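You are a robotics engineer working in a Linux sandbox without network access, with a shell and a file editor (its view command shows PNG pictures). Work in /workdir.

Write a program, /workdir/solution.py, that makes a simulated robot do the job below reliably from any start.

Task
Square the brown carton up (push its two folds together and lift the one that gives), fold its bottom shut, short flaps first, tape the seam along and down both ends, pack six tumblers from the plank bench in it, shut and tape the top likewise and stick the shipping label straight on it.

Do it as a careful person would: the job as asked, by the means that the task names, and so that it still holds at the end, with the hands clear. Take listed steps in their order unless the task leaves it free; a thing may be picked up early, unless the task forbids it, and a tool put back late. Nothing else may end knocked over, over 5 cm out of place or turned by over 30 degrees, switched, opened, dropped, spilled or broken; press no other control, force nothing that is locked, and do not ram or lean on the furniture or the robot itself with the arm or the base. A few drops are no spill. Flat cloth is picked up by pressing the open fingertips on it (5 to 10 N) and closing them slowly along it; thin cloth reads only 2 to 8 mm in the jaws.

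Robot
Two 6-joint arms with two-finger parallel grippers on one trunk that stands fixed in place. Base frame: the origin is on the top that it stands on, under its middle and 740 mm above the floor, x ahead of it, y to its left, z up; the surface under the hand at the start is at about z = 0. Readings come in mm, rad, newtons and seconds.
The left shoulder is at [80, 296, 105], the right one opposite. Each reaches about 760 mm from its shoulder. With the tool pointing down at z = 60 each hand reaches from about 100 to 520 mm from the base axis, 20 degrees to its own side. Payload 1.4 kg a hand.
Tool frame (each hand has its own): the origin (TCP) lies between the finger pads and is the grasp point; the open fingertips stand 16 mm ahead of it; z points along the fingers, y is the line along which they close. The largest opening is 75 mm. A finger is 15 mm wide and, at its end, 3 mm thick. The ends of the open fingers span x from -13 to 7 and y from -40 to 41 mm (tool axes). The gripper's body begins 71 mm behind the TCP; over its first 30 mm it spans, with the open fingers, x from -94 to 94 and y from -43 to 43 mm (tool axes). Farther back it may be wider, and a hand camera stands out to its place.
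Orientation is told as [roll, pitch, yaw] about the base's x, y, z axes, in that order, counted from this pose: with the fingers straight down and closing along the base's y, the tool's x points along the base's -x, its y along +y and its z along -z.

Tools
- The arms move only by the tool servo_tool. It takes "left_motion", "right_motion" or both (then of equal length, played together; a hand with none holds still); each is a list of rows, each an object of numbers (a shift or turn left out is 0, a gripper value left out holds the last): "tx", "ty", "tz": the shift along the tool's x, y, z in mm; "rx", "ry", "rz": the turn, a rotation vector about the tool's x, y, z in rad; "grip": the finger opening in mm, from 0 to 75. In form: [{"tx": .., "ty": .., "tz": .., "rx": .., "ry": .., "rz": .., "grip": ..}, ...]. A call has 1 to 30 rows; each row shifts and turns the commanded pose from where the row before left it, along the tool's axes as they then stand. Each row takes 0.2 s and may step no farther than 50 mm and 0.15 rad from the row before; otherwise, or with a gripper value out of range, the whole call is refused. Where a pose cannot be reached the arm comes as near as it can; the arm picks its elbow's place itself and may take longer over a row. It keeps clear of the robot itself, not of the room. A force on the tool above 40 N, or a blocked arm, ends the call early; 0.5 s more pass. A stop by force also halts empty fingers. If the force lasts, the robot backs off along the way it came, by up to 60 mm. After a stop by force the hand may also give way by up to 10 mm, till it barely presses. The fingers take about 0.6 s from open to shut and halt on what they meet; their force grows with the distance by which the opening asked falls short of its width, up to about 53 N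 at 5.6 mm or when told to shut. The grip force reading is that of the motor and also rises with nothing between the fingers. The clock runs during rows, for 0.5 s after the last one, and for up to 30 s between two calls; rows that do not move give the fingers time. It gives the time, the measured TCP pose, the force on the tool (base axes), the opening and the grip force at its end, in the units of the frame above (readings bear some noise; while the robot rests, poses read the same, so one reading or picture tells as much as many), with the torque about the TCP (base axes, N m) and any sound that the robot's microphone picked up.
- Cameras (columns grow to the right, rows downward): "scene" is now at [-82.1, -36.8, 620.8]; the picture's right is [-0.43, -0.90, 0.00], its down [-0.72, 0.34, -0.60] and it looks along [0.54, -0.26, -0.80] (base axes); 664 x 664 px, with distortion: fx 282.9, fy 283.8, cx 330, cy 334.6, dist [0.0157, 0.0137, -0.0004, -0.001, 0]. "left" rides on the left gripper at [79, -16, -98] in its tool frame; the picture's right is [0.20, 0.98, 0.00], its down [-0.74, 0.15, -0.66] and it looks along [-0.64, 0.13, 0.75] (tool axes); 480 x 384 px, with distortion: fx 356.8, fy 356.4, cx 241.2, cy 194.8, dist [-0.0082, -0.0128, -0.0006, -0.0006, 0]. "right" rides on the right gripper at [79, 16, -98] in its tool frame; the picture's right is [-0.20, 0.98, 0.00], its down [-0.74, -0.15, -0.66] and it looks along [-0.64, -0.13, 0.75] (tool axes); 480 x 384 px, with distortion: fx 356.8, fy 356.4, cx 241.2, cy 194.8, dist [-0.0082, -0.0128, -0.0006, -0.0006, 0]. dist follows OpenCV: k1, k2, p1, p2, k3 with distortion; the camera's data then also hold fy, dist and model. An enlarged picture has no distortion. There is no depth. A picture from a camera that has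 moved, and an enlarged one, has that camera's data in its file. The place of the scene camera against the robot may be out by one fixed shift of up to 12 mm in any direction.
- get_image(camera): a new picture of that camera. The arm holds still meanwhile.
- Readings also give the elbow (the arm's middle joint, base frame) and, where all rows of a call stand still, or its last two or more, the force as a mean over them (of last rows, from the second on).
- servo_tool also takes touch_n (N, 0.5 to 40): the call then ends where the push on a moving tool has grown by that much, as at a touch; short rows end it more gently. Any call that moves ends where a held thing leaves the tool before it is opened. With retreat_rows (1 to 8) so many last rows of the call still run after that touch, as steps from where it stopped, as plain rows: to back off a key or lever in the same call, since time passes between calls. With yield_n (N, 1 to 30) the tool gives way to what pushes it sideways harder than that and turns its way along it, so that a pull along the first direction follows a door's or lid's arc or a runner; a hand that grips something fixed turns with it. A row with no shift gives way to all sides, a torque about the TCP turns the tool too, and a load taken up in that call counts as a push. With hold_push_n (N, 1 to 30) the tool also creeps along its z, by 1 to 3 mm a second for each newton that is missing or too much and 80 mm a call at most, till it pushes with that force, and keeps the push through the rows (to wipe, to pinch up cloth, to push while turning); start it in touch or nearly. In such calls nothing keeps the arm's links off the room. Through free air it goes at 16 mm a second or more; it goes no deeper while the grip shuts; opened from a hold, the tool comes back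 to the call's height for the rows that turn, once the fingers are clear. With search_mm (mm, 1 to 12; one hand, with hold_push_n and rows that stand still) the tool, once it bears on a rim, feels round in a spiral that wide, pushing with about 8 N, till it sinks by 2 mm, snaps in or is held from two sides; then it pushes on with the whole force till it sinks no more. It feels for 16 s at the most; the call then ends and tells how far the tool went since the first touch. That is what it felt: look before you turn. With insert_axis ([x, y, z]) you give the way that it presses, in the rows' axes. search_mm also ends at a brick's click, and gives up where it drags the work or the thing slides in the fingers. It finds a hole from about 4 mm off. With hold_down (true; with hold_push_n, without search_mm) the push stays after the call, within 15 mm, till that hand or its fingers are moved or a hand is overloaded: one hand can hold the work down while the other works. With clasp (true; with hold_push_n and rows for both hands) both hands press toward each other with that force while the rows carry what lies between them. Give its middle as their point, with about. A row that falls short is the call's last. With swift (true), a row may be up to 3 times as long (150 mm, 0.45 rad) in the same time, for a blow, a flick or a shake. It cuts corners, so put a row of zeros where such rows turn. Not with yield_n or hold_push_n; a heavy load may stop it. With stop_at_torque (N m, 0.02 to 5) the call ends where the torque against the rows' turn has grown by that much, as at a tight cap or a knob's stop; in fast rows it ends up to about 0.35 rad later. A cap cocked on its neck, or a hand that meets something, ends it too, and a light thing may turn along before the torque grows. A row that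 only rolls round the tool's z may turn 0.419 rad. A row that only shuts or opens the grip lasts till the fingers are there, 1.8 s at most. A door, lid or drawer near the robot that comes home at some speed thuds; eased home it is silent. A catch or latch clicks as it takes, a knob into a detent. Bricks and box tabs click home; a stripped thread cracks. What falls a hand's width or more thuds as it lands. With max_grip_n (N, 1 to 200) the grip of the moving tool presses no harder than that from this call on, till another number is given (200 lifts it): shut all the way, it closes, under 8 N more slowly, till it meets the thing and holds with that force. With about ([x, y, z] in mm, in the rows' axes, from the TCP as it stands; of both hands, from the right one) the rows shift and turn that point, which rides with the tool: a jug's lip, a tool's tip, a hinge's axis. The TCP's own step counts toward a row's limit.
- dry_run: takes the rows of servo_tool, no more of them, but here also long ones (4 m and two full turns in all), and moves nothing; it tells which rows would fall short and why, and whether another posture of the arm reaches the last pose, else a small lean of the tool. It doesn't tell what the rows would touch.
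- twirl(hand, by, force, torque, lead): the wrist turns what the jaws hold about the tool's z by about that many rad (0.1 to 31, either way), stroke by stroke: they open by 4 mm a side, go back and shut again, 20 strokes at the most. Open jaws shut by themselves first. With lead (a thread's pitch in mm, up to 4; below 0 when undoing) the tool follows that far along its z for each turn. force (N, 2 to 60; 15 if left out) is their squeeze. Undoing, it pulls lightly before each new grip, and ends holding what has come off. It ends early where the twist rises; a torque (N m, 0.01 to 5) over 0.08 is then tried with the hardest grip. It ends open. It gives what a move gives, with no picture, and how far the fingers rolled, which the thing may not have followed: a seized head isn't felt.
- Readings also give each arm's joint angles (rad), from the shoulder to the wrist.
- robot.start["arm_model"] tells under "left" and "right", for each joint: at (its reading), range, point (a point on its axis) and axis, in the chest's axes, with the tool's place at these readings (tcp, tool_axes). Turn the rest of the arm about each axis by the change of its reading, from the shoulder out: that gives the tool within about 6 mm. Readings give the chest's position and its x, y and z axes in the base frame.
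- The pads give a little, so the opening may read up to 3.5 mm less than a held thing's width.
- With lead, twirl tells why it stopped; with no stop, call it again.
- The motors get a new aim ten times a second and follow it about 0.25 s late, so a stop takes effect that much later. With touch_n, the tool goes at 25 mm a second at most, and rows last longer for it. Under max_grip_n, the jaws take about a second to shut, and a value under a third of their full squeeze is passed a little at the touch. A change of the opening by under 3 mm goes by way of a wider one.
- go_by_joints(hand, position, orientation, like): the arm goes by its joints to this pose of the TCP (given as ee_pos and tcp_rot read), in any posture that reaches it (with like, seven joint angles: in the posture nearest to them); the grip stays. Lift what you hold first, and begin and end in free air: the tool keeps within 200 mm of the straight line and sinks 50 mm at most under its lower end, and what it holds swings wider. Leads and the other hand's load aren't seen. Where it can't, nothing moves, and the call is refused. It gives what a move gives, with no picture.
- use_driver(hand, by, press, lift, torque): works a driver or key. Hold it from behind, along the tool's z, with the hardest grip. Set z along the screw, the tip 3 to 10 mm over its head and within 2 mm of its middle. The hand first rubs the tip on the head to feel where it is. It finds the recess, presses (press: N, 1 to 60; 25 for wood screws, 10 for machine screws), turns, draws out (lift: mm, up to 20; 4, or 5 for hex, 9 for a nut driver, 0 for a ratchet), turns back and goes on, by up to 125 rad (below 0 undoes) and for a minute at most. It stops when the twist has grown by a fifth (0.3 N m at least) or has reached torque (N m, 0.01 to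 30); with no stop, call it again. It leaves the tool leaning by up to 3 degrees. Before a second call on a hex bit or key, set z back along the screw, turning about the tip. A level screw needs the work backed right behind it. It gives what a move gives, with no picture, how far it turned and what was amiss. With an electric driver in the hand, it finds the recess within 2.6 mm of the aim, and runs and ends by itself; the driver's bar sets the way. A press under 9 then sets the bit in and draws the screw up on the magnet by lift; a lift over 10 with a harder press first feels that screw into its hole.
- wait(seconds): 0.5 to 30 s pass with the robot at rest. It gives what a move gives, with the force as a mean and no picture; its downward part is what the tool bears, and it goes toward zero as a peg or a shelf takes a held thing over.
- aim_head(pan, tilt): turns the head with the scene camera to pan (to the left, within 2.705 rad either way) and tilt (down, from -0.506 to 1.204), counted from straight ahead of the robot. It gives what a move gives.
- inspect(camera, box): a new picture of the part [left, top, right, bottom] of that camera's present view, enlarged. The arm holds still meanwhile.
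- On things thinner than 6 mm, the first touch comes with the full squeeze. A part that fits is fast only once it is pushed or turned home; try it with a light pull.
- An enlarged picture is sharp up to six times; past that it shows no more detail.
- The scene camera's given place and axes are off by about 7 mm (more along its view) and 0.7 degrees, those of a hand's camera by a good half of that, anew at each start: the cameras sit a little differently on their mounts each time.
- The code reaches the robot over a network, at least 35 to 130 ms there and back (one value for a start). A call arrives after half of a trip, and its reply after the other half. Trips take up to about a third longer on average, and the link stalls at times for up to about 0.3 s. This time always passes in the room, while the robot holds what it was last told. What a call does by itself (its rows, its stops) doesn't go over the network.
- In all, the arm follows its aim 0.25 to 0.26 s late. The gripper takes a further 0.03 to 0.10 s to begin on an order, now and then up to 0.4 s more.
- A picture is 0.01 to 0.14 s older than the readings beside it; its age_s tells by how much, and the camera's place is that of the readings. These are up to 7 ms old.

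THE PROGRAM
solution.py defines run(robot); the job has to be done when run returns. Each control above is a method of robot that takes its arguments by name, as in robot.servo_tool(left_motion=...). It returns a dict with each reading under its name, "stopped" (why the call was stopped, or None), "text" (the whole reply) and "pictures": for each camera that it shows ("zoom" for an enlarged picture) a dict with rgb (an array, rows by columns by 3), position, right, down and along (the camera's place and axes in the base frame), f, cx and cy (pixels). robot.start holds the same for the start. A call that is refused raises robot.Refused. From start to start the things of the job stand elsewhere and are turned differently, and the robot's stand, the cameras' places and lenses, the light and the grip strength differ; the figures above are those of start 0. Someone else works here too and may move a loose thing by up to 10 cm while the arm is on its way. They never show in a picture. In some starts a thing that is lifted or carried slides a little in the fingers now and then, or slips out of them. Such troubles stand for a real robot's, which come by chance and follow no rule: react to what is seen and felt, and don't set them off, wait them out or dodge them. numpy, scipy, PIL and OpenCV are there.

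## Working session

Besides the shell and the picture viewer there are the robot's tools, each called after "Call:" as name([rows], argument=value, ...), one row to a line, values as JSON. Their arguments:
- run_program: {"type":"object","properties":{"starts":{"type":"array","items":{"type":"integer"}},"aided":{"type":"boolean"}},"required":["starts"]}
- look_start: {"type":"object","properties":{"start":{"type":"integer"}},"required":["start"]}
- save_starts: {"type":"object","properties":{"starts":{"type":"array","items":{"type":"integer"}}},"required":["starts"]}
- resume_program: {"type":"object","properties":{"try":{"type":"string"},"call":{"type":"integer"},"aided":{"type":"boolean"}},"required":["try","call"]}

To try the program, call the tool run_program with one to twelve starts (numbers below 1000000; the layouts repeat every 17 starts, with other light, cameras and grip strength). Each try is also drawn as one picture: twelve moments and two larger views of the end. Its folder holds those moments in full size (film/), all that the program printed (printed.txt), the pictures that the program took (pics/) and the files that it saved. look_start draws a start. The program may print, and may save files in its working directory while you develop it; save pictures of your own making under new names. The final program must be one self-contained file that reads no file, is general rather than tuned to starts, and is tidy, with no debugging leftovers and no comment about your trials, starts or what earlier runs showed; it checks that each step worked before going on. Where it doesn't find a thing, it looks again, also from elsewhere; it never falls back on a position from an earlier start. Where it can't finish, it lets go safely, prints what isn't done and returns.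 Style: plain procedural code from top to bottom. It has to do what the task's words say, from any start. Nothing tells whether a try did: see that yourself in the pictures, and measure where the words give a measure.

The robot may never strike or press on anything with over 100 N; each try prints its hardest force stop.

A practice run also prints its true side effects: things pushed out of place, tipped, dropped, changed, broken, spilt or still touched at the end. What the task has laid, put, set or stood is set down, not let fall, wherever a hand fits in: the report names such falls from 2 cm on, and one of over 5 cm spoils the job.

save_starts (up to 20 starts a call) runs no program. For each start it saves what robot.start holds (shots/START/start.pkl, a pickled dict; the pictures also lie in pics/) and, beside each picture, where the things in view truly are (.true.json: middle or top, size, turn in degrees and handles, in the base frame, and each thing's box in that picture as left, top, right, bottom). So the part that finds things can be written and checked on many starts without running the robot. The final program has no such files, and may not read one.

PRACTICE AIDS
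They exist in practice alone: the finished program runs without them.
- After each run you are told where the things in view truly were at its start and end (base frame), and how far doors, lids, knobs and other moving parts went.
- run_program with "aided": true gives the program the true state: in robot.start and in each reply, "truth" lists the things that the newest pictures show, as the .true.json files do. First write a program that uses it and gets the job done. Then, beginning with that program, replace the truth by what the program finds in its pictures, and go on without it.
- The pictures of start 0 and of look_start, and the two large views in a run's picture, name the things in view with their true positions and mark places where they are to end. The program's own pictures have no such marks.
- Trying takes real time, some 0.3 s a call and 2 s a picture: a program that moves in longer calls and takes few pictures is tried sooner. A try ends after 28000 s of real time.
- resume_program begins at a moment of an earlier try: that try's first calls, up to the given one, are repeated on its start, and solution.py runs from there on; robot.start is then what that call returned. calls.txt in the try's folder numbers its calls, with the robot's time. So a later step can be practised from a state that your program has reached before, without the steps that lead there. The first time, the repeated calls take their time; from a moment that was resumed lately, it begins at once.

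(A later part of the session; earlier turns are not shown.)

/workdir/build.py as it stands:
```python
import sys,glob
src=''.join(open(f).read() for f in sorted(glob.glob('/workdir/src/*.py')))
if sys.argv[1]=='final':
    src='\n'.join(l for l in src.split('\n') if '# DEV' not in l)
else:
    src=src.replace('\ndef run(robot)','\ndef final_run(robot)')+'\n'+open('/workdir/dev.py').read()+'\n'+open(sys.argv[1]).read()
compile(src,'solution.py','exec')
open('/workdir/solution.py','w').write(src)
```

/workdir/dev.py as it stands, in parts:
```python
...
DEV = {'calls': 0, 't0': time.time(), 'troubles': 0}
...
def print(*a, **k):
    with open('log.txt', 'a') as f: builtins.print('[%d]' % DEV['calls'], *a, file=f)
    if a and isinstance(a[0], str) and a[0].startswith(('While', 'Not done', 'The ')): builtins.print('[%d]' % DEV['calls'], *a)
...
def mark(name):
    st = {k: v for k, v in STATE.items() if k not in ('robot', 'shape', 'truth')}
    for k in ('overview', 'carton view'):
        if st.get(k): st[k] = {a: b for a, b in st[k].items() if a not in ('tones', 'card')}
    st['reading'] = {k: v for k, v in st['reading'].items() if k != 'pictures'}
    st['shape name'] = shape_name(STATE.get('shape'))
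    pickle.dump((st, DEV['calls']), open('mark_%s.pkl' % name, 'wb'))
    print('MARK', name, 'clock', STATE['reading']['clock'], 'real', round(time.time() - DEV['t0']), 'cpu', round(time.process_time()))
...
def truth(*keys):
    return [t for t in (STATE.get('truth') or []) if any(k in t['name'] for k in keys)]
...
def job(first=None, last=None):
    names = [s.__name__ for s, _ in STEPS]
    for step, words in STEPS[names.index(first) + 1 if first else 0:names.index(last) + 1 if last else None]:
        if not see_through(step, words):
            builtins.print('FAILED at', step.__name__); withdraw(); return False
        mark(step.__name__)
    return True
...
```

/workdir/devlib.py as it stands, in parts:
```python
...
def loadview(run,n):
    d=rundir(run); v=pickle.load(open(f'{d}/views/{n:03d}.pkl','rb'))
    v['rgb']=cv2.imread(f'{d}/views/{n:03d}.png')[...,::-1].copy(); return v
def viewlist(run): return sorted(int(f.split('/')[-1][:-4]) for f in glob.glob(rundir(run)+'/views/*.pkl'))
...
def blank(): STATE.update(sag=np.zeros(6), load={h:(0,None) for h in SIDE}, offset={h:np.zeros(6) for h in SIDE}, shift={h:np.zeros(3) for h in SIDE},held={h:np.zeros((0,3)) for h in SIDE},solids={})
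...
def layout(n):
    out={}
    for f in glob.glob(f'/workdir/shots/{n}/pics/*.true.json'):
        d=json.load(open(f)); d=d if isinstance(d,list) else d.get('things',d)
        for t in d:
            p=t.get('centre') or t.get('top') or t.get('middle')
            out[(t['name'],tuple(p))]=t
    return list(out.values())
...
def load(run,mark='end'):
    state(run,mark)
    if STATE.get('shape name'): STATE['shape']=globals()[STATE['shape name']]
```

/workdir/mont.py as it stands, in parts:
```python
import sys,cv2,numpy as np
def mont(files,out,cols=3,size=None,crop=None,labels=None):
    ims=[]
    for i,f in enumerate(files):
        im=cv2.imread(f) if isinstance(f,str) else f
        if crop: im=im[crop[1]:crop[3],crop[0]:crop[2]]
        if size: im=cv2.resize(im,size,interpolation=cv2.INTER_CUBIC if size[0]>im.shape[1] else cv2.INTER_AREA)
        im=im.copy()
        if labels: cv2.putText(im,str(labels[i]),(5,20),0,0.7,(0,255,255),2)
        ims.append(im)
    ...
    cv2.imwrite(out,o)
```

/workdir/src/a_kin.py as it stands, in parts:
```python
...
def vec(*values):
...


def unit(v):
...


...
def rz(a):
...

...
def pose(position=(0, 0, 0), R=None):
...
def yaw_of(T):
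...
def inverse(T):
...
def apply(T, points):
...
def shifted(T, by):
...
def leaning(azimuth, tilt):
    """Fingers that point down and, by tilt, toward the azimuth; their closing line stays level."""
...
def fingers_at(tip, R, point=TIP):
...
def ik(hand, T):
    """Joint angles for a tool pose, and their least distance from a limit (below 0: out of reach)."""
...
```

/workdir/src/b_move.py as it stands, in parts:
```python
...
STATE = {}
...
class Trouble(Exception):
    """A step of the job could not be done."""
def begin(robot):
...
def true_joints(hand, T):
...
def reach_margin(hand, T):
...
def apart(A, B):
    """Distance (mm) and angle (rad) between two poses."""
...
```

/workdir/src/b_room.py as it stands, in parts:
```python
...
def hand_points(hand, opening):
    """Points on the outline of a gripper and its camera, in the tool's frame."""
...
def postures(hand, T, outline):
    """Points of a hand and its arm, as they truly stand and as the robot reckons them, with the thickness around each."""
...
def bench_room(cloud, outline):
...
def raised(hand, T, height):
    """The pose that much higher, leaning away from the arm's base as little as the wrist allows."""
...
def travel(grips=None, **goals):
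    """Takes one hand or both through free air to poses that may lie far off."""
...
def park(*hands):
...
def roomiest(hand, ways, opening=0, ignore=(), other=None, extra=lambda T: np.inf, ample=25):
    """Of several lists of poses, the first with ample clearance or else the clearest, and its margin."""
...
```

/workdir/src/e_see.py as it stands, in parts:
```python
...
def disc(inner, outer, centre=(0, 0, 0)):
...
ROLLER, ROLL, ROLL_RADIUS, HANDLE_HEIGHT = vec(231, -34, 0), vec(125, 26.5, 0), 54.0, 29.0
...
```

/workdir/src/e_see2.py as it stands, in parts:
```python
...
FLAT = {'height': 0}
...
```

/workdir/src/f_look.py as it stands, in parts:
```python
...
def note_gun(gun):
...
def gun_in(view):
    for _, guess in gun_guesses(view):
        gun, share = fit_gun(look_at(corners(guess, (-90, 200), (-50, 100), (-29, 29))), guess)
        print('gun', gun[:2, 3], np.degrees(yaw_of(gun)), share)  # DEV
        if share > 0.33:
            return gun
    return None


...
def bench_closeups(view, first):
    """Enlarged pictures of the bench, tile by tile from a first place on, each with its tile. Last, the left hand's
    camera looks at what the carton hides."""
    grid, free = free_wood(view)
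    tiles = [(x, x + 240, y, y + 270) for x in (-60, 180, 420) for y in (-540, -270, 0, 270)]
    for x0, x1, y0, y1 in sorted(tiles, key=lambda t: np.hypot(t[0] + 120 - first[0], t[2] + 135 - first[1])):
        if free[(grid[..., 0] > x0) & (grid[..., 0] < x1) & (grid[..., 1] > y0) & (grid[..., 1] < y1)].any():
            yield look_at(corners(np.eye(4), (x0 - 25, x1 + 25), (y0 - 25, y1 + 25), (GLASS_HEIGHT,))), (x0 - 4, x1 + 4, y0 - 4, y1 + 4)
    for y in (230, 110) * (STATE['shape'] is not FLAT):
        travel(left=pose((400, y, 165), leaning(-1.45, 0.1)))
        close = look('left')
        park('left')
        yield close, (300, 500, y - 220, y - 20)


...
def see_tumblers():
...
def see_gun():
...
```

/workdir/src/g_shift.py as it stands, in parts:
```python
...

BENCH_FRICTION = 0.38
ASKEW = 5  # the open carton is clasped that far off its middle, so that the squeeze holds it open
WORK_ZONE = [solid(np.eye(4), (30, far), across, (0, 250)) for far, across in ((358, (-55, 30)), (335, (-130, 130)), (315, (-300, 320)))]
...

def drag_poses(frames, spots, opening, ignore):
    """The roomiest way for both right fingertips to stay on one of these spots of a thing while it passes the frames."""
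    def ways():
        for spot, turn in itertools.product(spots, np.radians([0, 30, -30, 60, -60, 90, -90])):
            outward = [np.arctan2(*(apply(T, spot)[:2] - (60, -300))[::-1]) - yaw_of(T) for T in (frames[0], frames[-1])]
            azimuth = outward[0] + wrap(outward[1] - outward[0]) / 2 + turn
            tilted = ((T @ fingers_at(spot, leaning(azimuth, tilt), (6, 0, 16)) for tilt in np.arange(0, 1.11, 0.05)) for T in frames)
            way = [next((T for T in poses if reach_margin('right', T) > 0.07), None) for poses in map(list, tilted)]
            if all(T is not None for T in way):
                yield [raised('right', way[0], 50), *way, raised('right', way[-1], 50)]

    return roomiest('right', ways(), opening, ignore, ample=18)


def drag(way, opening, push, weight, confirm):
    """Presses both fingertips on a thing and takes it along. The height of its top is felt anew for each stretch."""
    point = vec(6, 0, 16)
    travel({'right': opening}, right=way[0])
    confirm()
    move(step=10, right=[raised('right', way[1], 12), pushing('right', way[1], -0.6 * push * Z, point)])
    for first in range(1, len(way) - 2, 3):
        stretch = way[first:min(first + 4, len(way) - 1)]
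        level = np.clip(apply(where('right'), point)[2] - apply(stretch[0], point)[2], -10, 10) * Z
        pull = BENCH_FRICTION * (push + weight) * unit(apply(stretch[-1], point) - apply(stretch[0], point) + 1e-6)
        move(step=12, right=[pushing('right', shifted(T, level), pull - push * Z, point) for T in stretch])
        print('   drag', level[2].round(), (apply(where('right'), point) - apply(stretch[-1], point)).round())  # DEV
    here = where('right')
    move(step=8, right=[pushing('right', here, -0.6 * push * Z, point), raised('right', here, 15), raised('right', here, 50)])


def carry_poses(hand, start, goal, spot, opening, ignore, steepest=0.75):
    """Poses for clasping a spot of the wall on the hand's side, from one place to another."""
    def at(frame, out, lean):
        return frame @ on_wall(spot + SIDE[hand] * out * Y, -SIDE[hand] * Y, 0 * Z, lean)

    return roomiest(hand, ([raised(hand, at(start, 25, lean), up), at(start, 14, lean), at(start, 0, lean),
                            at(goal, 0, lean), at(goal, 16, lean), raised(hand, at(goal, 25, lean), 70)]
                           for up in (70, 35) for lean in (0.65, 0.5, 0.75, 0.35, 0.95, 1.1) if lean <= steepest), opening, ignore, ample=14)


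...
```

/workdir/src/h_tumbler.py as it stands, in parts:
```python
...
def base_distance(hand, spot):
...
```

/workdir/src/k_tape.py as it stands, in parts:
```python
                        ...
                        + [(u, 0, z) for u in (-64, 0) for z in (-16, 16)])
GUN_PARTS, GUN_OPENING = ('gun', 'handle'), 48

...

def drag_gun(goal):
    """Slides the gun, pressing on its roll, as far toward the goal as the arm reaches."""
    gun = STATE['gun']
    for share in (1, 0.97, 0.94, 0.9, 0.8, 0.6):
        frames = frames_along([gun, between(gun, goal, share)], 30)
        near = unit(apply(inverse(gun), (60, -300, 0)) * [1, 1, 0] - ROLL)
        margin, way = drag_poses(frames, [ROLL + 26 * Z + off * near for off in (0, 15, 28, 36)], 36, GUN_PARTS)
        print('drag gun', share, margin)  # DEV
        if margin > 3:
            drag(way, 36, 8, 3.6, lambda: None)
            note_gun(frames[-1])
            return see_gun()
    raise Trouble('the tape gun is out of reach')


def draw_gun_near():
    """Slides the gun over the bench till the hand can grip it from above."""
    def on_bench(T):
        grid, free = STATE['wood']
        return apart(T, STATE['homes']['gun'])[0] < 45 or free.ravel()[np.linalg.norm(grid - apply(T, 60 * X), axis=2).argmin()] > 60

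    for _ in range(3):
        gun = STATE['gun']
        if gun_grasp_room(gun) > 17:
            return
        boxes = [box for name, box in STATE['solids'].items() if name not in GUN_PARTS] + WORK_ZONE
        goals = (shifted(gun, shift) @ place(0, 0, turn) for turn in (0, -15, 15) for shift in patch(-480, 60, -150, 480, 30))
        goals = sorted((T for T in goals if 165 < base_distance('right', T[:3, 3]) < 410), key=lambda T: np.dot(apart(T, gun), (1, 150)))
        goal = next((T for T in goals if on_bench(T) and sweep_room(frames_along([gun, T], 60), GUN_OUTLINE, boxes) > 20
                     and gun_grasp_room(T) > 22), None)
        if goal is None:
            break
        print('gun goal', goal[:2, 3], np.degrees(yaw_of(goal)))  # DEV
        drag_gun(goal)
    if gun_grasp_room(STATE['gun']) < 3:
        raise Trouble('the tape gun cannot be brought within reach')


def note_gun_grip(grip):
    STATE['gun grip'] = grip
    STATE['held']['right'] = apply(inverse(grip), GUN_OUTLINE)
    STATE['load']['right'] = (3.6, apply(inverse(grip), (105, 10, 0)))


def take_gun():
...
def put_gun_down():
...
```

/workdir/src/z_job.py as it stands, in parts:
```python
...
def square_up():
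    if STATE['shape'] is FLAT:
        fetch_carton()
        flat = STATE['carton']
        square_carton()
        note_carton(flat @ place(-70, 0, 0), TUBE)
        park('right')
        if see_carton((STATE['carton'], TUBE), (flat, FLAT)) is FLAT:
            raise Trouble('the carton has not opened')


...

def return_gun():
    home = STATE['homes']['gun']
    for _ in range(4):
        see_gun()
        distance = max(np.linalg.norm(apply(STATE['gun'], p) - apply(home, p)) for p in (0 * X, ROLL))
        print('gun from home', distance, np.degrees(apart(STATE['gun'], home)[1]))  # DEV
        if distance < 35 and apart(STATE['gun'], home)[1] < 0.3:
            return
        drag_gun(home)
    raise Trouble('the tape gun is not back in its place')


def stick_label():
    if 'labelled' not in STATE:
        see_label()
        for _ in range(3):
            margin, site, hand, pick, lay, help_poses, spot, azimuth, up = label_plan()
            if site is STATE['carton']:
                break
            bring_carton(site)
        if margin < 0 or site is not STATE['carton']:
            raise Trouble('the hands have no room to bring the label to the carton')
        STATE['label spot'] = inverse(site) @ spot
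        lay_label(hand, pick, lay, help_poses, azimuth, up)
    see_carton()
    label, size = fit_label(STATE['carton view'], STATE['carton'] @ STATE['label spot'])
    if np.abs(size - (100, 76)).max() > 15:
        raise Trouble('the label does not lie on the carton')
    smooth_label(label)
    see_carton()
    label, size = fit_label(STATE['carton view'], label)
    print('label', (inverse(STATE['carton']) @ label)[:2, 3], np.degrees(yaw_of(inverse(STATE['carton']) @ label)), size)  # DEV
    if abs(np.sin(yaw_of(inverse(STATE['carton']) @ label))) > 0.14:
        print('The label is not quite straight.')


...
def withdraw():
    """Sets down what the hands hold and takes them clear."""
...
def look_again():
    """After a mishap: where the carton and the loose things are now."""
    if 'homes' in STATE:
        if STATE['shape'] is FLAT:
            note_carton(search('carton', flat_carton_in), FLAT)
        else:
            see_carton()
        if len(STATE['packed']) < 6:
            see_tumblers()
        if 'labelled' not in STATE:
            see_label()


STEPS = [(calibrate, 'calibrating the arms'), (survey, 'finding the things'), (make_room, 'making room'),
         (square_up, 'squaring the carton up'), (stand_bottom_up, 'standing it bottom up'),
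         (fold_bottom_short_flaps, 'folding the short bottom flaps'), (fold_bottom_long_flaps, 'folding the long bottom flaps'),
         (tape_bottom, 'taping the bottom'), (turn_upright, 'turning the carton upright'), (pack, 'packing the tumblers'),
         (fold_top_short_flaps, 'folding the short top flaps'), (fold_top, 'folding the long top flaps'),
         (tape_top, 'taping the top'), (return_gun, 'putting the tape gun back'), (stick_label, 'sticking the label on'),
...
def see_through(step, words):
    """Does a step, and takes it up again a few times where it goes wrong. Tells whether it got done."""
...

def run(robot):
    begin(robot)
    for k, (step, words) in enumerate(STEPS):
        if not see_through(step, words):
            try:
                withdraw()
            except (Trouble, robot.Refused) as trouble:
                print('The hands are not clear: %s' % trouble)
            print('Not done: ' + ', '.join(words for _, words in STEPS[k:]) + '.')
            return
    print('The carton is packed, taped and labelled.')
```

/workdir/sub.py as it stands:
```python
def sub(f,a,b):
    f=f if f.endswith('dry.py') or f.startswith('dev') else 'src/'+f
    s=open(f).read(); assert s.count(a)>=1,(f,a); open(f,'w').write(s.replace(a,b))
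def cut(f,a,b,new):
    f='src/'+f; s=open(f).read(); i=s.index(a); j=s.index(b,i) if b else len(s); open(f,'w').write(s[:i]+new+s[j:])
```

View /workdir/v/a.png

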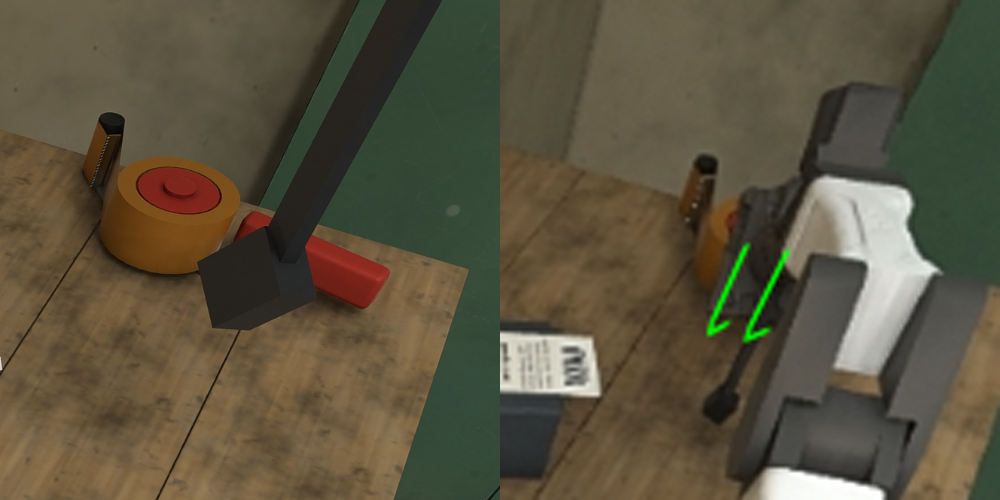

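```bash
cd /workdir; python3 - <<'E'
from devlib import *
blank()
for n in (7,12,0,4,6): print(n,[(t.get('centre'),t.get('yaw')) for t in layout(n) if 'gun' in t['name']][:1])
o=hand_points('right',0)
for rho in (0,0.5,-0.5,0.8,-0.8,1.2,-1.2,1.57,-1.57):
    out=[]
    for t in (1.0,1.1,1.2,1.3,1.4,1.5):
        R=leaning(-0.57,t)@rz(rho); best=0
        for r in range(600,800,3):
            T=fingers_at(vec(60,-300,55)+r*rz(-0.57)[:,0],R,vec(3,0,16)); q,m=ik('right',T)
            if m>0.05 and q[2]>0.7: best=r; keep=T
        cl=postures('right',keep,o)[0][0]
        low=apply(keep,o)[np.abs(o[:,2]+20)<50][:,2]; 
        out.append('%d/%d/%d'%(best,bench_room(cl,o),apply(keep,o)[(o[:,2]<0)&(o[:,2]>-75)][:,2].min()-55))
    print(rho,out)
E
```

```text
7 []
12 []
0 []
4 []
6 []
0 ['696/32/13', '717/16/10', '735/0/7', '750/-15/4', '765/-31/1', '774/-45/-1']
0.5 ['699/50/10', '720/34/7', '738/19/4', '753/3/1', '765/-10/-7', '774/-24/-16']
-0.5 ['699/37/10', '720/20/7', '738/4/4', '753/-10/1', '765/-25/-7', '774/-40/-16']
0.8 ['705/67/10', '726/54/7', '741/39/1', '756/25/-8', '768/11/-17', '774/-2/-26']
-0.8 ['705/49/10', '726/34/7', '741/18/1', '756/3/-8', '768/-11/-17', '774/-25/-26']
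1.2 ['714/62/10', '732/52/2', '750/43/-6', '762/33/-16', '768/24/-25', '774/15/-34']
-1.2 ['714/62/10', '732/52/2', '750/38/-6', '762/24/-16', '768/10/-25', '774/-3/-34']
1.57 ['726/60/10', '744/50/0', '756/41/-8', '765/31/-18', '771/22/-27', '774/13/-36']
-1.57 ['726/60/10', '744/50/0', '756/41/-8', '765/31/-18', '771/22/-27', '774/13/-36']
```

```bash
cd /workdir; cat > t.py <<'E'
from sub import sub, cut
cut('k_tape.py','def drag_gun(goal):','def draw_gun_near():','''def gun_dragged(gun, spot, shift):
    """Where the gun ends when one spot of it is taken along by that shift: it swings till its weight trails."""
    for _ in range(10):
        swung = 1.2e-4 * np.cross(gun[:3, :3] @ (spot - GUN_BALANCE), shift / 10)[2]
        gun = shifted(gun @ pose(spot, rz(swung)) @ pose(-spot), shift / 10)
    return gun


def far_touch(spot):
    """The right fingertips on a spot, as steep as the elbow allows when well bent. The hand is rolled to raise its camera."""
    outward = np.arctan2(spot[1] + 300, spot[0] - 60)
    poses = (fingers_at(spot, leaning(outward, tilt) @ rz(0.6), DRAG_TIP) for tilt in np.arange(0.5, 1.29, 0.06))
    return next((T for T in poses if reach_margin('right', T) > 0.07 and true_joints('right', T)[2] > 0.75), None)


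def drag_gun(goal):
    """Slides the gun a stretch toward the goal, pressing on that spot of its roll which lets it swing the right way."""
    gun, options = STATE['gun'], []
    whole = apply(goal, GUN_BALANCE) - apply(gun, GUN_BALANCE)
    for share, off in itertools.product((1, 0.85, 0.7, 0.5), disc(0, 32)[::40]):
        spot, shift = ROLL + off + 26 * Z, share * whole * min(1, 160 / np.linalg.norm(whole))
        end = gun_dragged(gun, spot, shift)
        miss = np.linalg.norm(apply(end, GUN_BALANCE) - apply(goal, GUN_BALANCE)) + 100 * apart(end, goal)[1]
        options.append((miss + 0.012 * off @ off, np.linspace(apply(gun, spot), apply(end, spot), 2 + int(np.linalg.norm(shift) / 30)), end))
    for _, spots, end in sorted(options, key=lambda option: option[0]):
        if far_touch(spots[0]) is not None and far_touch(spots[-1]) is not None:
            way = [far_touch(spot) for spot in spots]
            way = [raised('right', way[0], 50), *way, raised('right', way[-1], 50)]
            if roomiest('right', [way], 0, GUN_PARTS)[0] > 3:
                print('drag gun', (apply(inverse(gun), spots[0]) - ROLL).round(), (spots[-1] - spots[0]).round(), end[:2, 3].round(), np.degrees(yaw_of(end)).round())  # DEV
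                drag(way, 0, 8, 3.6, lambda: None)
                note_gun(end)
                return see_gun()
    raise Trouble('the tape gun is out of reach')


''')
sub('k_tape.py',"GUN_PARTS, GUN_OPENING = ('gun', 'handle'), 48","GUN_PARTS, GUN_OPENING, GUN_BALANCE = ('gun', 'handle'), 48, vec(105, 10, 0)")
sub('k_tape.py',"apply(inverse(grip), (105, 10, 0)))","apply(inverse(grip), GUN_BALANCE))")
sub('k_tape.py',"""    for _ in range(3):
        gun = STATE['gun']
        if gun_grasp_room""","""    for _ in range(6):
        gun = STATE['gun']
        if gun_grasp_room""")
sub('g_shift.py',"BENCH_FRICTION = 0.38\n","BENCH_FRICTION, DRAG_TIP = 0.38, vec(6, 0, 16)\n")
s=open('src/g_shift.py').read()
a=s.index('def drag_poses'); b=s.index('def carry_poses')
t=s[a:b].replace("    point = vec(6, 0, 16)\n","").replace('(6, 0, 16))','DRAG_TIP)').replace(', point)',', DRAG_TIP)')
open('src/g_shift.py','w').write(s[:a]+t+s[b:])
cut('z_job.py','def return_gun():','def stick_label():','''def return_gun():
    """Slides the gun back to where it lay, rather a little short of it than beyond."""
    home = STATE['homes']['gun']
    goal = shifted(home, 12 * unit((vec(60, -300, 0) - home[:3, 3]) * [1, 1, 0]))
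    see_gun()
    for leeway in (1, 1, 1, 1, 1.1, 1.2, 1.3):
        distance = max(np.linalg.norm(apply(STATE['gun'], p) - apply(home, p)) for p in (0 * X, ROLL))
        print('gun from home', distance, np.degrees(apart(STATE['gun'], home)[1]))  # DEV
        if distance < 35 * leeway and apart(STATE['gun'], home)[1] < 0.33 * leeway:
            return
        drag_gun(goal)
    raise Trouble('the tape gun is not back in its place')


''')
cut('z_job.py','def run(robot):',"    print('The carton is packed",'''def run(robot):
    begin(robot)
    undone = []
    for k, (step, words) in enumerate(STEPS):
        if not see_through(step, words):
            try:
                withdraw()
            except (Trouble, robot.Refused) as trouble:
                print('The hands are not clear: %s' % trouble)
            undone.append(words)
            if step not in (return_gun, stick_label):
                undone += [words for _, words in STEPS[k + 1:]]
                break
''')
sub('z_job.py',"    print('The carton is packed, taped and labelled.')","    print('Not done: %s.' % ', '.join(undone) if undone else 'The carton is packed, taped and labelled.')")
E
python3 t.py; grep -n "DRAG_TIP" src/g_shift.py | cut -c1-150; LAST=return_gun ./dd 7 12 6 0 9 2>&1 | grep -E "gun|TROUBLE|layout|Error" | cut -c1-200; cat dd
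```

```text
5:BENCH_FRICTION, DRAG_TIP = 0.38, vec(6, 0, 16)
35:            tilted = ((T @ fingers_at(spot, leaning(azimuth, tilt), DRAG_TIP) for tilt in np.arange(0, 1.11, 0.05)) for T in frames)
47:    move(step=10, right=[raised('right', way[1], 12), pushing('right', way[1], -0.6 * push * Z, DRAG_TIP)])
50:        level = np.clip(apply(where('right'), DRAG_TIP)[2] - apply(stretch[0], DRAG_TIP)[2], -10, 10) * Z
51:        pull = BENCH_FRICTION * (push + weight) * unit(apply(stretch[-1], DRAG_TIP) - apply(stretch[0], DRAG_TIP) + 1e-6)
52:        move(step=12, right=[pushing('right', shifted(T, level), pull - push * Z, DRAG_TIP) for T in stretch])
53:        print('   drag', level[2].round(), (apply(where('right'), DRAG_TIP) - apply(stretch[-1], DRAG_TIP)).round())  # DEV
55:    move(step=8, right=[pushing('right', here, -0.6 * push * Z, DRAG_TIP), raised('right', here, 15), raised('right', here, 50)])
gun goal [ 357.6  -581.75] 45.6
drag gun [-22.   8.  26.] [-120.  106.    0.] [ 507. -715.] 45.0
gun goal [ 356.79 -564.85] 44.9
drag gun [-20.  -9.  26.] [-113.  113.    0.] [ 394. -602.] 45.0
gun from home 321.1 0.7
drag gun [-21.  -0.  26.] [ 116. -110.    0.] [ 511. -712.] 45.0
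gun from home 160.0 0.1
drag gun [-21.   0.  26.] [ 108. -102.    0.] [ 620. -814.] 46.0
gun from home 12.2 0.7
== return_gun cpu 2 sim 41 
gun goal [ 345.96 -577.07] 32.6
drag gun [-28.   6.  26.] [-126.   98.    0.] [ 490. -689.] 33.0
gun goal [ 339.66 -598.84] 32.6
drag gun [-19. -19.  26.] [-137.   82.    0.] [ 352. -606.] 32.0
gun from home 319.9 0.2
drag gun [-19. -19.  26.] [132. -90.   0.] [ 485. -696.] 32.0
gun from home 159.7 0.2
drag gun [-20.  -9.  26.] [122. -83.   0.] [ 603. -774.] 29.0
gun from home 18.2 3.4
== return_gun cpu 1 sim 43 
gun goal [ 382.99 -544.51] 40.4
drag gun [-19. -19.  26.] [-152.   51.    0.] [ 411. -553.] 40.0
gun from home 160.8 0.5
drag gun [-19. -19.  26.] [142. -44.   0.] [ 553. -598.] 40.0
gun from home 12.0 0.0
== return_gun cpu 0 sim 18 
gun goal [ 287.55 -621.42] 29.4
drag gun [-29.  -5.  26.] [-155.   38.    0.] [ 430. -672.] 43.0
gun goal [ 280.01 -641.51] 42.8
drag gun [-19. -19.  26.] [-150.   30.    0.] [ 279. -641.] 42.0
gun from home 316.5 2.3
drag gun [-19. -19.  26.] [157. -32.   0.] [ 437. -674.] 43.0
gun from home 155.4 1.5
drag gun [-19. -19.  26.] [139. -29.   0.] [ 577. -703.] 43.0
gun from home 13.7 0.9
== return_gun cpu 2 sim 39 
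gun goal [ 105.15 -475.16] 1.2
drag gun [-17.  -5.  26.] [  0. -30.   0.] [ 105. -474.] 1.0
gun from home 30.2 0.6
== return_gun cpu 0 sim 0 
#!/bin/bash
# dry-run several layouts on both processors
cd /workdir; export OMP_NUM_THREADS=1 OPENBLAS_NUM_THREADS=1
echo "$@" | tr ' ' '\n' | xargs -P2 -I{} sh -c 'timeout 500 python3 dry.py {} $LAST > /tmp/dry_{}.txt 2>&1'
for n in "$@"; do echo "##### $n"; grep -v -E "${HIDE:-^xxx}" /tmp/dry_$n.txt | cut -c1-220; done
```

```bash
cd /workdir; tail -14 runs/084_start12/log.txt | cut -c1-200; python3 - <<'E'
from devlib import *
r='084_start12'; load(r,'trouble1')
print({k:v[:2].round() for k,v in STATE['tumblers'].items()}, STATE['carton'][:2,3])
V=[c for c in viewlist(r) if c>215]; print(V)
v=loadview(r,V[1] if 0 else [c for c in V if loadview(r,c)['dist'].any()][0]); print([(t['centre']) for t in v['truth'] if 'tumbler' in t['name']])
cv2.imwrite('v/a.png',v['rgb'][100:500,60:600,::-1])
E
```

```text
[210] drag gun 1 18
[213]    STOP ['stopped in row 10 (right hand): the force on the tool passed its limit at 40 N (the readings are from after the stop); the commanded pose is now the m']
[213] While taping the bottom: a move ended early: stopped in row 10 (right hand): the force on the tool passed its limit at 40 N (the readings are from after the stop); the commanded pose is now the 
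[213]  ['tape_bottom', 'tape_shut', 'take_gun', 'draw_gun_near', 'drag_gun', 'drag', 'move', 'play']
[213] MARK trouble1 clock 426.3 real 549 cpu 72
[215]        C=([180,31,117.0],-169,90) Fb=52 I=([193,-40,156.0],-169,None) Lb=90
[219]    tight way right 27 [6, 59]
[221]    carton [192. -39.] 10.4 [ 0.83  0.85 -2.5 ]
[221]        C=([180,31,117.0],-169,90) Fb=52 I=([193,-40,156.0],-169,None) K=92 Kb=52 L=88 Lb=90 Rb=91
[234] While taping the bottom: the left hand cannot reach its goal
[234]  ['look_again', 'see_tumblers', 'search', 'tumblers_on_bench', 'bench_closeups', 'travel']
[234] MARK trouble2 clock 435.7 real 584 cpu 78
[236]        C=([180,31,117.0],-169,90) Fb=52 I=([193,-40,156.0],-169,None) K=92 Kb=52 L=88 Lb=90 Rb=91
[236] MARK end clock 435.7 real 587 cpu 78
{'tumbler 0': array([ 397., -176.]), 'tumbler 1': array([ 448., -279.]), 'tumbler 2': array([394.,  21.]), 'tumbler 3': array([443., 102.]), 'tumbler 4': array([401., -78.]), 'tumbler 5': array([358., 159.])} [191.9  -39.21]
[221, 222, 223, 224, 225, 226, 227, 228, 229, 230, 231, 232, 233, 234, 235, 236]
[[402.0, -79.0, 29.0], [395.0, 21.0, 29.0], [444.0, 102.0, 29.0], [358.0, 159.0, 29.0], [452.0, -278.0, 29.0], [404.0, -172.0, 29.0]]
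```

View /workdir/v/a.png

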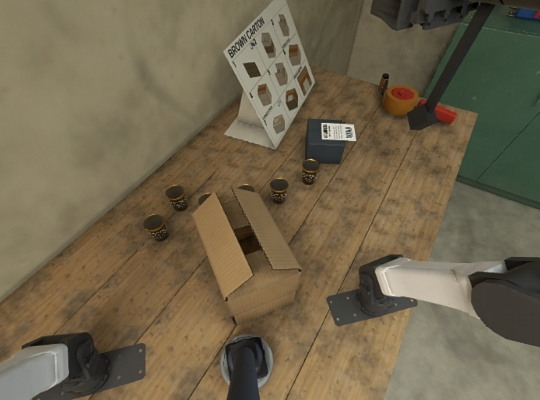

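```bash
cd /workdir; cat > t.py <<'E'
from sub import sub, cut
sub('z_job.py',"        if len(STATE['packed']) < 6:\n            see_tumblers()\n","        if STATE['shape'] is FLAT:\n            see_tumblers()\n")
sub('f_look.py',"travel(left=pose((400, y, 165), leaning(-1.45, 0.1)))","travel(left=raised('left', pose((400, y, 100), leaning(-1.45, 0.1)), 65))")
sub('f_look.py',"        print('gun', gun[:2, 3], np.degrees(yaw_of(gun)), share)  # DEV","        print('gun', gun[:2, 3], np.degrees(yaw_of(gun)).round(1), round(share, 2), apply(gun, (90, 18, 0))[:2].round(), [(t.get('centre'), t.get('yaw')) for t in truth('gun')])  # DEV")
E
python3 t.py; sed -n '/^def look_again/,/^STEPS/p' src/z_job.py | head -16; cat > e.py <<'E'
def experiment(robot):
    DEV['halt']=2
    job(None,'square_up')
    def g():
        take_gun(); put_gun_down(); park('right')
    see_through(g,'gun'); mark('gun')
    if not 660<base_distance('right',apply(STATE['homes']['gun'],ROLL))<690: see_through(return_gun,'back')
E
python3 build.py e.py
```

```text
def look_again():
    """After a mishap: where the carton and the loose things are now."""
    if 'homes' in STATE:
        if STATE['shape'] is FLAT:
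            note_carton(search('carton', flat_carton_in), FLAT)
        else:
            see_carton()
        if STATE['shape'] is FLAT:
            see_tumblers()
        if 'labelled' not in STATE:
            see_label()


STEPS = [(calibrate, 'calibrating the arms'), (survey, 'finding the things'), (make_room, 'making room'),
```

Call:
run_program(starts=[7,12,6,0], aided=true)

```text
start 7: the program ran to its end; ended at 152 s after 93 calls; force stops 0; side effects: order label is still touched; picture: runs/085_start7/film.png
truly, at the start (base frame, mm): brown carton middle [365.0, -514.0, 2.0], turned -52.0 degrees; tumbler middle [494.0, -409.0, 29.0], turned -95.0 degrees; brown carton inside top [334.0, -538.0, 74.0], turned -52.0 degrees; tumbler middle [310.0, -160.0, 29.0], turned -45.0 degrees; tumbler middle [367.0, -217.0, 29.0], turned -45.0 degrees; tumbler middle [310.0, -274.0, 29.0], turned -45.0 degrees; tumbler middle [424.0, -274.0, 29.0], turned -45.0 degrees; tumbler middle [252.0, -217.0, 29.0], turned -45.0 degrees; shipping label middle [540.0, -337.0, 75.0], turned -45.0 degrees; brown carton left bottom flap middle [285.0, -538.0, 8.0], turned to 0.0 degrees (shut 90.0, open 0.0); brown carton front bottom flap middle [301.0, -564.0, 2.0], turned to 0.0 degrees (shut 90.0, open 0.0); brown carton back bottom flap middle [387.0, -674.0, 11.0], turned to 0.0 degrees (shut 90.0, open 0.0); brown carton left wall middle [346.0, -490.0, 8.0], turned to 2.0 degrees (shut 90.0, open 0.0); brown carton right bottom flap middle [409.0, -695.0, 4.0], turned to -0.0 degrees (shut 90.0, open 0.0); brown carton back wall middle [451.0, -624.0, 11.0], turned to 178.0 degrees (shut 90.0, open 0.0); brown carton left top flap middle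 [407.0, -442.0, 8.0], turned to 0.0 degrees (shut 90.0, open 0.0)
truly, at the end (base frame, mm): brown carton middle [365.0, -514.0, 2.0], turned -52.0 degrees; tumbler middle [473.0, -353.0, 29.0], turned -90.0 degrees; tumbler middle [310.0, -160.0, 29.0], turned -45.0 degrees; tumbler middle [367.0, -217.0, 29.0], turned -45.0 degrees; tumbler middle [310.0, -274.0, 29.0], turned -45.0 degrees; tumbler middle [424.0, -274.0, 29.0], turned -45.0 degrees; tumbler middle [252.0, -217.0, 29.0], turned -45.0 degrees; shipping label middle [539.0, -338.0, 83.0], turned -45.0 degrees; label feeder middle [563.0, -314.0, 38.0], turned -45.0 degrees; brown carton left top flap middle [407.0, -442.0, 8.0], turned to 0.0 degrees (shut 90.0, open 0.0); brown carton front top flap middle [429.0, -463.0, 2.0], turned to 0.0 degrees (shut 90.0, open 0.0); brown carton left wall middle [346.0, -490.0, 8.0], turned to 2.0 degrees (shut 90.0, open 0.0); brown carton back top flap middle [515.0, -574.0, 11.0], turned to 0.0 degrees (shut 90.0, open 0.0); brown carton left bottom flap middle [285.0, -538.0, 8.0], turned to 0.0 degrees (shut 90.0, open 0.0); brown carton front bottom flap middle [301.0, -564.0, 2.0], turned to 0.0 degrees (shut 90.0, open 0.0); brown carton back wall middle [451.0, -624.0, 11.0], turned to 178.0 degrees (shut 90.0, open 0.0)
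truly, parts that move: brown carton left bottom flap turns from 90 (shut) to 0 (open) degrees: 0 at the start, 0 to 0 on the way, 0 at the end; brown carton front bottom flap turns from 90 (shut) to 0 (open) degrees: 0 at the start, 0 to 0 on the way, 0 at the end; brown carton back bottom flap turns from 90 (shut) to 0 (open) degrees: 0 at the start, 0 to 0 on the way, 0 at the end; brown carton left wall turns from 90 (shut) to 0 (open) degrees: 2 at the start, 2 to 2 on the way, 2 at the end; brown carton right bottom flap turns from 90 (shut) to 0 (open) degrees: -0 at the start, -0 to -0 on the way, -0 at the end; brown carton back wall turns from 90 (shut) to 0 (open) degrees: 178 at the start, 178 to 178 on the way, 178 at the end; brown carton left top flap turns from 90 (shut) to 0 (open) degrees: 0 at the start, 0 to 0 on the way, 0 at the end; brown carton front top flap turns from 90 (shut) to 0 (open) degrees: 0 at the start, 0 to 0 on the way, 0 at the end
[71] While making room: the fingers have missed a tumbler
[91] While making room: the fingers have missed a tumbler
halted
calls 93 clock 152 real 219

start 12: the program ran to its end; ended at 517 s after 241 calls; force stops 0; side effects: none; picture: runs/085_start12/film.png
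truly, at the start (base frame, mm): brown carton middle [316.0, -478.0, 2.0], turned -26.0 degrees; tumbler middle [398.0, -177.0, 29.0], turned -14.0 degrees; brown carton inside top [299.0, -513.0, 74.0], turned -26.0 degrees; tumbler middle [376.0, -321.0, 29.0], turned -38.0 degrees; tumbler middle [297.0, -277.0, 29.0], turned -58.0 degrees; tumbler middle [450.0, -280.0, 29.0], turned -43.0 degrees; tumbler middle [309.0, -126.0, 29.0], turned -40.0 degrees; tumbler middle [236.0, -200.0, 29.0], turned -49.0 degrees; shipping label middle [552.0, -396.0, 75.0], turned -18.0 degrees; brown carton left bottom flap middle [256.0, -535.0, 8.0], turned to 0.0 degrees (shut 90.0, open 0.0); brown carton front bottom flap middle [281.0, -551.0, 2.0], turned to 0.0 degrees (shut 90.0, open 0.0); brown carton left wall middle [289.0, -465.0, 8.0], turned to 2.0 degrees (shut 90.0, open 0.0); brown carton back bottom flap middle [407.0, -611.0, 11.0], turned to 0.0 degrees (shut 90.0, open 0.0); brown carton left top flap middle [323.0, -395.0, 8.0], turned to 0.0 degrees (shut 90.0, open 0.0); brown carton back wall middle [443.0, -538.0, 11.0], turned to 178.0 degrees (shut 90.0, open 0.0); brown carton front top flap middle [351.0, -404.0, 2.0], turned to 0.0 degrees (shut 90.0, open 0.0)
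truly, at the end (base frame, mm): brown carton middle [192.0, 38.0, 2.0], turned -86.0 degrees; tumbler middle [404.0, -78.0, 29.0], turned -2.0 degrees; tumbler middle [395.0, 21.0, 29.0], turned 50.0 degrees; tumbler middle [443.0, 101.0, 29.0], turned 5.0 degrees; tumbler middle [359.0, 159.0, 29.0], turned -4.0 degrees; tumbler middle [451.0, -278.0, 29.0], turned -47.0 degrees; shipping label middle [552.0, -396.0, 75.0], turned -18.0 degrees; tumbler middle [403.0, -171.0, 29.0], turned -26.0 degrees; brown carton back top flap middle [274.0, 39.0, 145.0], turned to 0.0 degrees (shut 90.0, open 0.0); brown carton back wall middle [192.0, 34.0, 145.0], turned to 91.4 degrees (shut 90.0, open 0.0); brown carton left top flap middle [263.0, 142.0, 74.0], turned to 0.3 degrees (shut 90.0, open 0.0); brown carton left wall middle [186.0, 138.0, 74.0], turned to 88.6 degrees (shut 90.0, open 0.0); brown carton back bottom flap middle [111.0, 29.0, 146.0], turned to -0.1 degrees (shut 90.0, open 0.0)
truly, parts that move: brown carton left bottom flap turns from 90 (shut) to 0 (open) degrees: 0 at the start, 0 to 12.7 on the way, 1.1 at the end; brown carton front bottom flap turns from 90 (shut) to 0 (open) degrees: 0 at the start, 0 to 0.1 on the way, 0.1 at the end; brown carton left wall turns from 90 (shut) to 0 (open) degrees: 2 at the start, 2 to 135 on the way, 88.6 at the end; brown carton back bottom flap turns from 90 (shut) to 0 (open) degrees: 0 at the start, -0.1 to 0 on the way, -0.1 at the end; brown carton left top flap turns from 90 (shut) to 0 (open) degrees: 0 at the start, 0 to 0.4 on the way, 0.3 at the end; brown carton back wall turns from 90 (shut) to 0 (open) degrees: 178 at the start, 45 to 178 on the way, 91.4 at the end; brown carton front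 top flap turns from 90 (shut) to 0 (open) degrees: 0 at the start, 0 to 0.1 on the way, 0.1 at the end; brown carton back top flap turns from 90 (shut) to 0 (open) degrees: 0 at the start, 0 to 0 on the way, 0 at the end
[212] While gun: the tape gun cannot be brought within reach
[239] While gun: the tape gun is out of reach
halted
calls 241 clock 512 real 584

start 6: the program ran to its end; ended at 430 s after 225 calls; force stops 0; side effects: none; picture: runs/085_start6/film.png
truly, at the start (base frame, mm): tumbler middle [261.0, -50.0, 29.0], turned -55.0 degrees; tumbler middle [19.0, -126.0, 29.0], turned -20.0 degrees; tumbler middle [266.0, -179.0, 29.0], turned -23.0 degrees; tumbler middle [318.0, 9.0, 29.0], turned -47.0 degrees; tumbler middle [354.0, -227.0, 29.0], turned 131.0 degrees; tumbler middle [183.0, -140.0, 29.0], turned -26.0 degrees; shipping label middle [364.0, -103.0, 75.0], turned -65.0 degrees; brown carton back top flap middle [403.0, -379.0, 11.0], turned to 0.0 degrees (shut 90.0, open 0.0); brown carton front top flap middle [273.0, -328.0, 2.0], turned to 0.0 degrees (shut 90.0, open 0.0); brown carton left top flap middle [244.0, -320.0, 8.0], turned to 0.0 degrees (shut 90.0, open 0.0); brown carton back wall middle [374.0, -454.0, 11.0], turned to 178.0 degrees (shut 90.0, open 0.0); label feeder middle [394.0, -89.0, 38.0], turned -65.0 degrees; brown carton left wall middle [215.0, -392.0, 8.0], turned to 2.0 degrees (shut 90.0, open 0.0); brown carton back bottom flap middle [344.0, -530.0, 11.0], turned to 0.0 degrees (shut 90.0, open 0.0); brown carton front bottom flap middle [214.0, -479.0, 2.0], turned to 0.0 degrees (shut 90.0, open 0.0); brown carton left bottom flap middle [187.0, -465.0, 8.0], turned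 to 0.0 degrees (shut 90.0, open 0.0)
truly, at the end (base frame, mm): tumbler middle [444.0, 103.0, 29.0], turned 144.0 degrees; tumbler middle [438.0, 202.0, 29.0], turned 5.0 degrees; tumbler middle [520.0, 24.0, 29.0], turned -46.0 degrees; tumbler middle [361.0, 261.0, 29.0], turned -81.0 degrees; tumbler middle [526.0, 117.0, 29.0], turned 162.0 degrees; shipping label middle [393.0, -150.0, 75.0], turned -66.0 degrees; brown carton back wall middle [208.0, 64.0, 145.0], turned to 91.9 degrees (shut 90.0, open 0.0); brown carton back top flap middle [289.0, 62.0, 145.0], turned to 0.0 degrees (shut 90.0, open 0.0); brown carton back bottom flap middle [126.0, 65.0, 146.0], turned to -0.2 degrees (shut 90.0, open 0.0); brown carton left top flap middle [287.0, 166.0, 74.0], turned to 0.0 degrees (shut 90.0, open 0.0); brown carton left wall middle [209.0, 168.0, 74.0], turned to 88.1 degrees (shut 90.0, open 0.0); brown carton left bottom flap middle [132.0, 168.0, 74.0], turned to 1.3 degrees (shut 90.0, open 0.0)
truly, parts that move: brown carton back top flap turns from 90 (shut) to 0 (open) degrees: 0 at the start, 0 to 0 on the way, 0 at the end; brown carton front top flap turns from 90 (shut) to 0 (open) degrees: 0 at the start, 0 to 0.1 on the way, 0.1 at the end; brown carton left top flap turns from 90 (shut) to 0 (open) degrees: 0 at the start, 0 to 0 on the way, 0 at the end; brown carton back wall turns from 90 (shut) to 0 (open) degrees: 178 at the start, 45 to 178 on the way, 91.9 at the end; brown carton left wall turns from 90 (shut) to 0 (open) degrees: 2 at the start, 2 to 135 on the way, 88.1 at the end; brown carton back bottom flap turns from 90 (shut) to 0 (open) degrees: 0 at the start, -0.2 to 0 on the way, -0.2 at the end; brown carton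 front bottom flap turns from 90 (shut) to 0 (open) degrees: 0 at the start, 0 to 0.1 on the way, 0.1 at the end; brown carton left bottom flap turns from 90 (shut) to 0 (open) degrees: 0 at the start, 0 to 11.3 on the way, 1.3 at the end
[109] While making room: a tumbler is not where it was
calls 225 clock 428 real 526

start 0: the program ran to its end; ended at 399 s after 209 calls; force stops 0; side effects: none; picture: runs/085_start0/film.png
truly, at the start (base frame, mm): tumbler middle [315.0, -142.0, 29.0], turned -34.0 degrees; brown carton inside top [215.0, -459.0, 74.0], turned -48.0 degrees; tumbler middle [351.0, -256.0, 29.0], turned -64.0 degrees; tumbler middle [171.0, -127.0, 29.0], turned -77.0 degrees; tumbler middle [250.0, -197.0, 29.0], turned -54.0 degrees; tumbler middle [475.0, -276.0, 29.0], turned -133.0 degrees; tumbler middle [272.0, -50.0, 29.0], turned -69.0 degrees; shipping label middle [414.0, -134.0, 75.0], turned -40.0 degrees; brown carton front top flap middle [306.0, -379.0, 2.0], turned to 0.0 degrees (shut 90.0, open 0.0); brown carton left top flap middle [283.0, -359.0, 8.0], turned to 0.0 degrees (shut 90.0, open 0.0); label feeder middle [436.0, -109.0, 38.0], turned -40.0 degrees; brown carton back top flap middle [399.0, -483.0, 11.0], turned to 0.0 degrees (shut 90.0, open 0.0); brown carton left wall middle [225.0, -410.0, 8.0], turned to 2.0 degrees (shut 90.0, open 0.0); brown carton back wall middle [338.0, -537.0, 11.0], turned to 178.0 degrees (shut 90.0, open 0.0); brown carton left bottom flap middle [167.0, -462.0, 8.0], turned to 0.0 degrees (shut 90.0, open 0.0); brown carton front bottom flap middle [184.0, -487.0, 2.0], turned to 0.0 degrees (shut 90.0, open 0.0)
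truly, at the end (base frame, mm): brown carton middle [206.0, 63.0, 2.0], turned -91.0 degrees; tumbler middle [443.0, -363.0, 29.0], turned -81.0 degrees; tumbler middle [501.0, -441.0, 29.0], turned -21.0 degrees; tumbler middle [461.0, 120.0, 29.0], turned -25.0 degrees; tumbler middle [475.0, -276.0, 29.0], turned -133.0 degrees; shipping label middle [414.0, -134.0, 75.0], turned -40.0 degrees; brown carton back top flap middle [287.0, 57.0, 145.0], turned to 0.4 degrees (shut 90.0, open 0.0); brown carton back wall middle [206.0, 59.0, 145.0], turned to 91.7 degrees (shut 90.0, open 0.0); brown carton back bottom flap middle [125.0, 61.0, 146.0], turned to -1.3 degrees (shut 90.0, open 0.0); brown carton left top flap middle [286.0, 160.0, 74.0], turned to 0.0 degrees (shut 90.0, open 0.0); brown carton left wall middle [209.0, 162.0, 74.0], turned to 88.3 degrees (shut 90.0, open 0.0); brown carton left bottom flap middle [131.0, 164.0, 74.0], turned to 1.3 degrees (shut 90.0, open 0.0)
truly, parts that move: brown carton front top flap turns from 90 (shut) to 0 (open) degrees: 0 at the start, 0 to 0.1 on the way, 0.1 at the end; brown carton left top flap turns from 90 (shut) to 0 (open) degrees: 0 at the start, 0 to 0 on the way, 0 at the end; brown carton back top flap turns from 90 (shut) to 0 (open) degrees: 0 at the start, 0 to 0.4 on the way, 0.4 at the end; brown carton left wall turns from 90 (shut) to 0 (open) degrees: 2 at the start, 2 to 135 on the way, 88.3 at the end; brown carton back wall turns from 90 (shut) to 0 (open) degrees: 178 at the start, 45 to 178 on the way, 91.7 at the end; brown carton left bottom flap turns from 90 (shut) to 0 (open) degrees: 0 at the start, 0 to 13.5 on the way, 1.3 at the end; brown carton front bottom flap turns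 from 90 (shut) to 0 (open) degrees: 0 at the start, 0 to 0.1 on the way, 0.1 at the end; brown carton back bottom flap turns from 90 (shut) to 0 (open) degrees: 0 at the start, -2.2 to 0 on the way, -1.3 at the end
[74] While making room: a tumbler is not where it was
calls 209 clock 399 real 459
```

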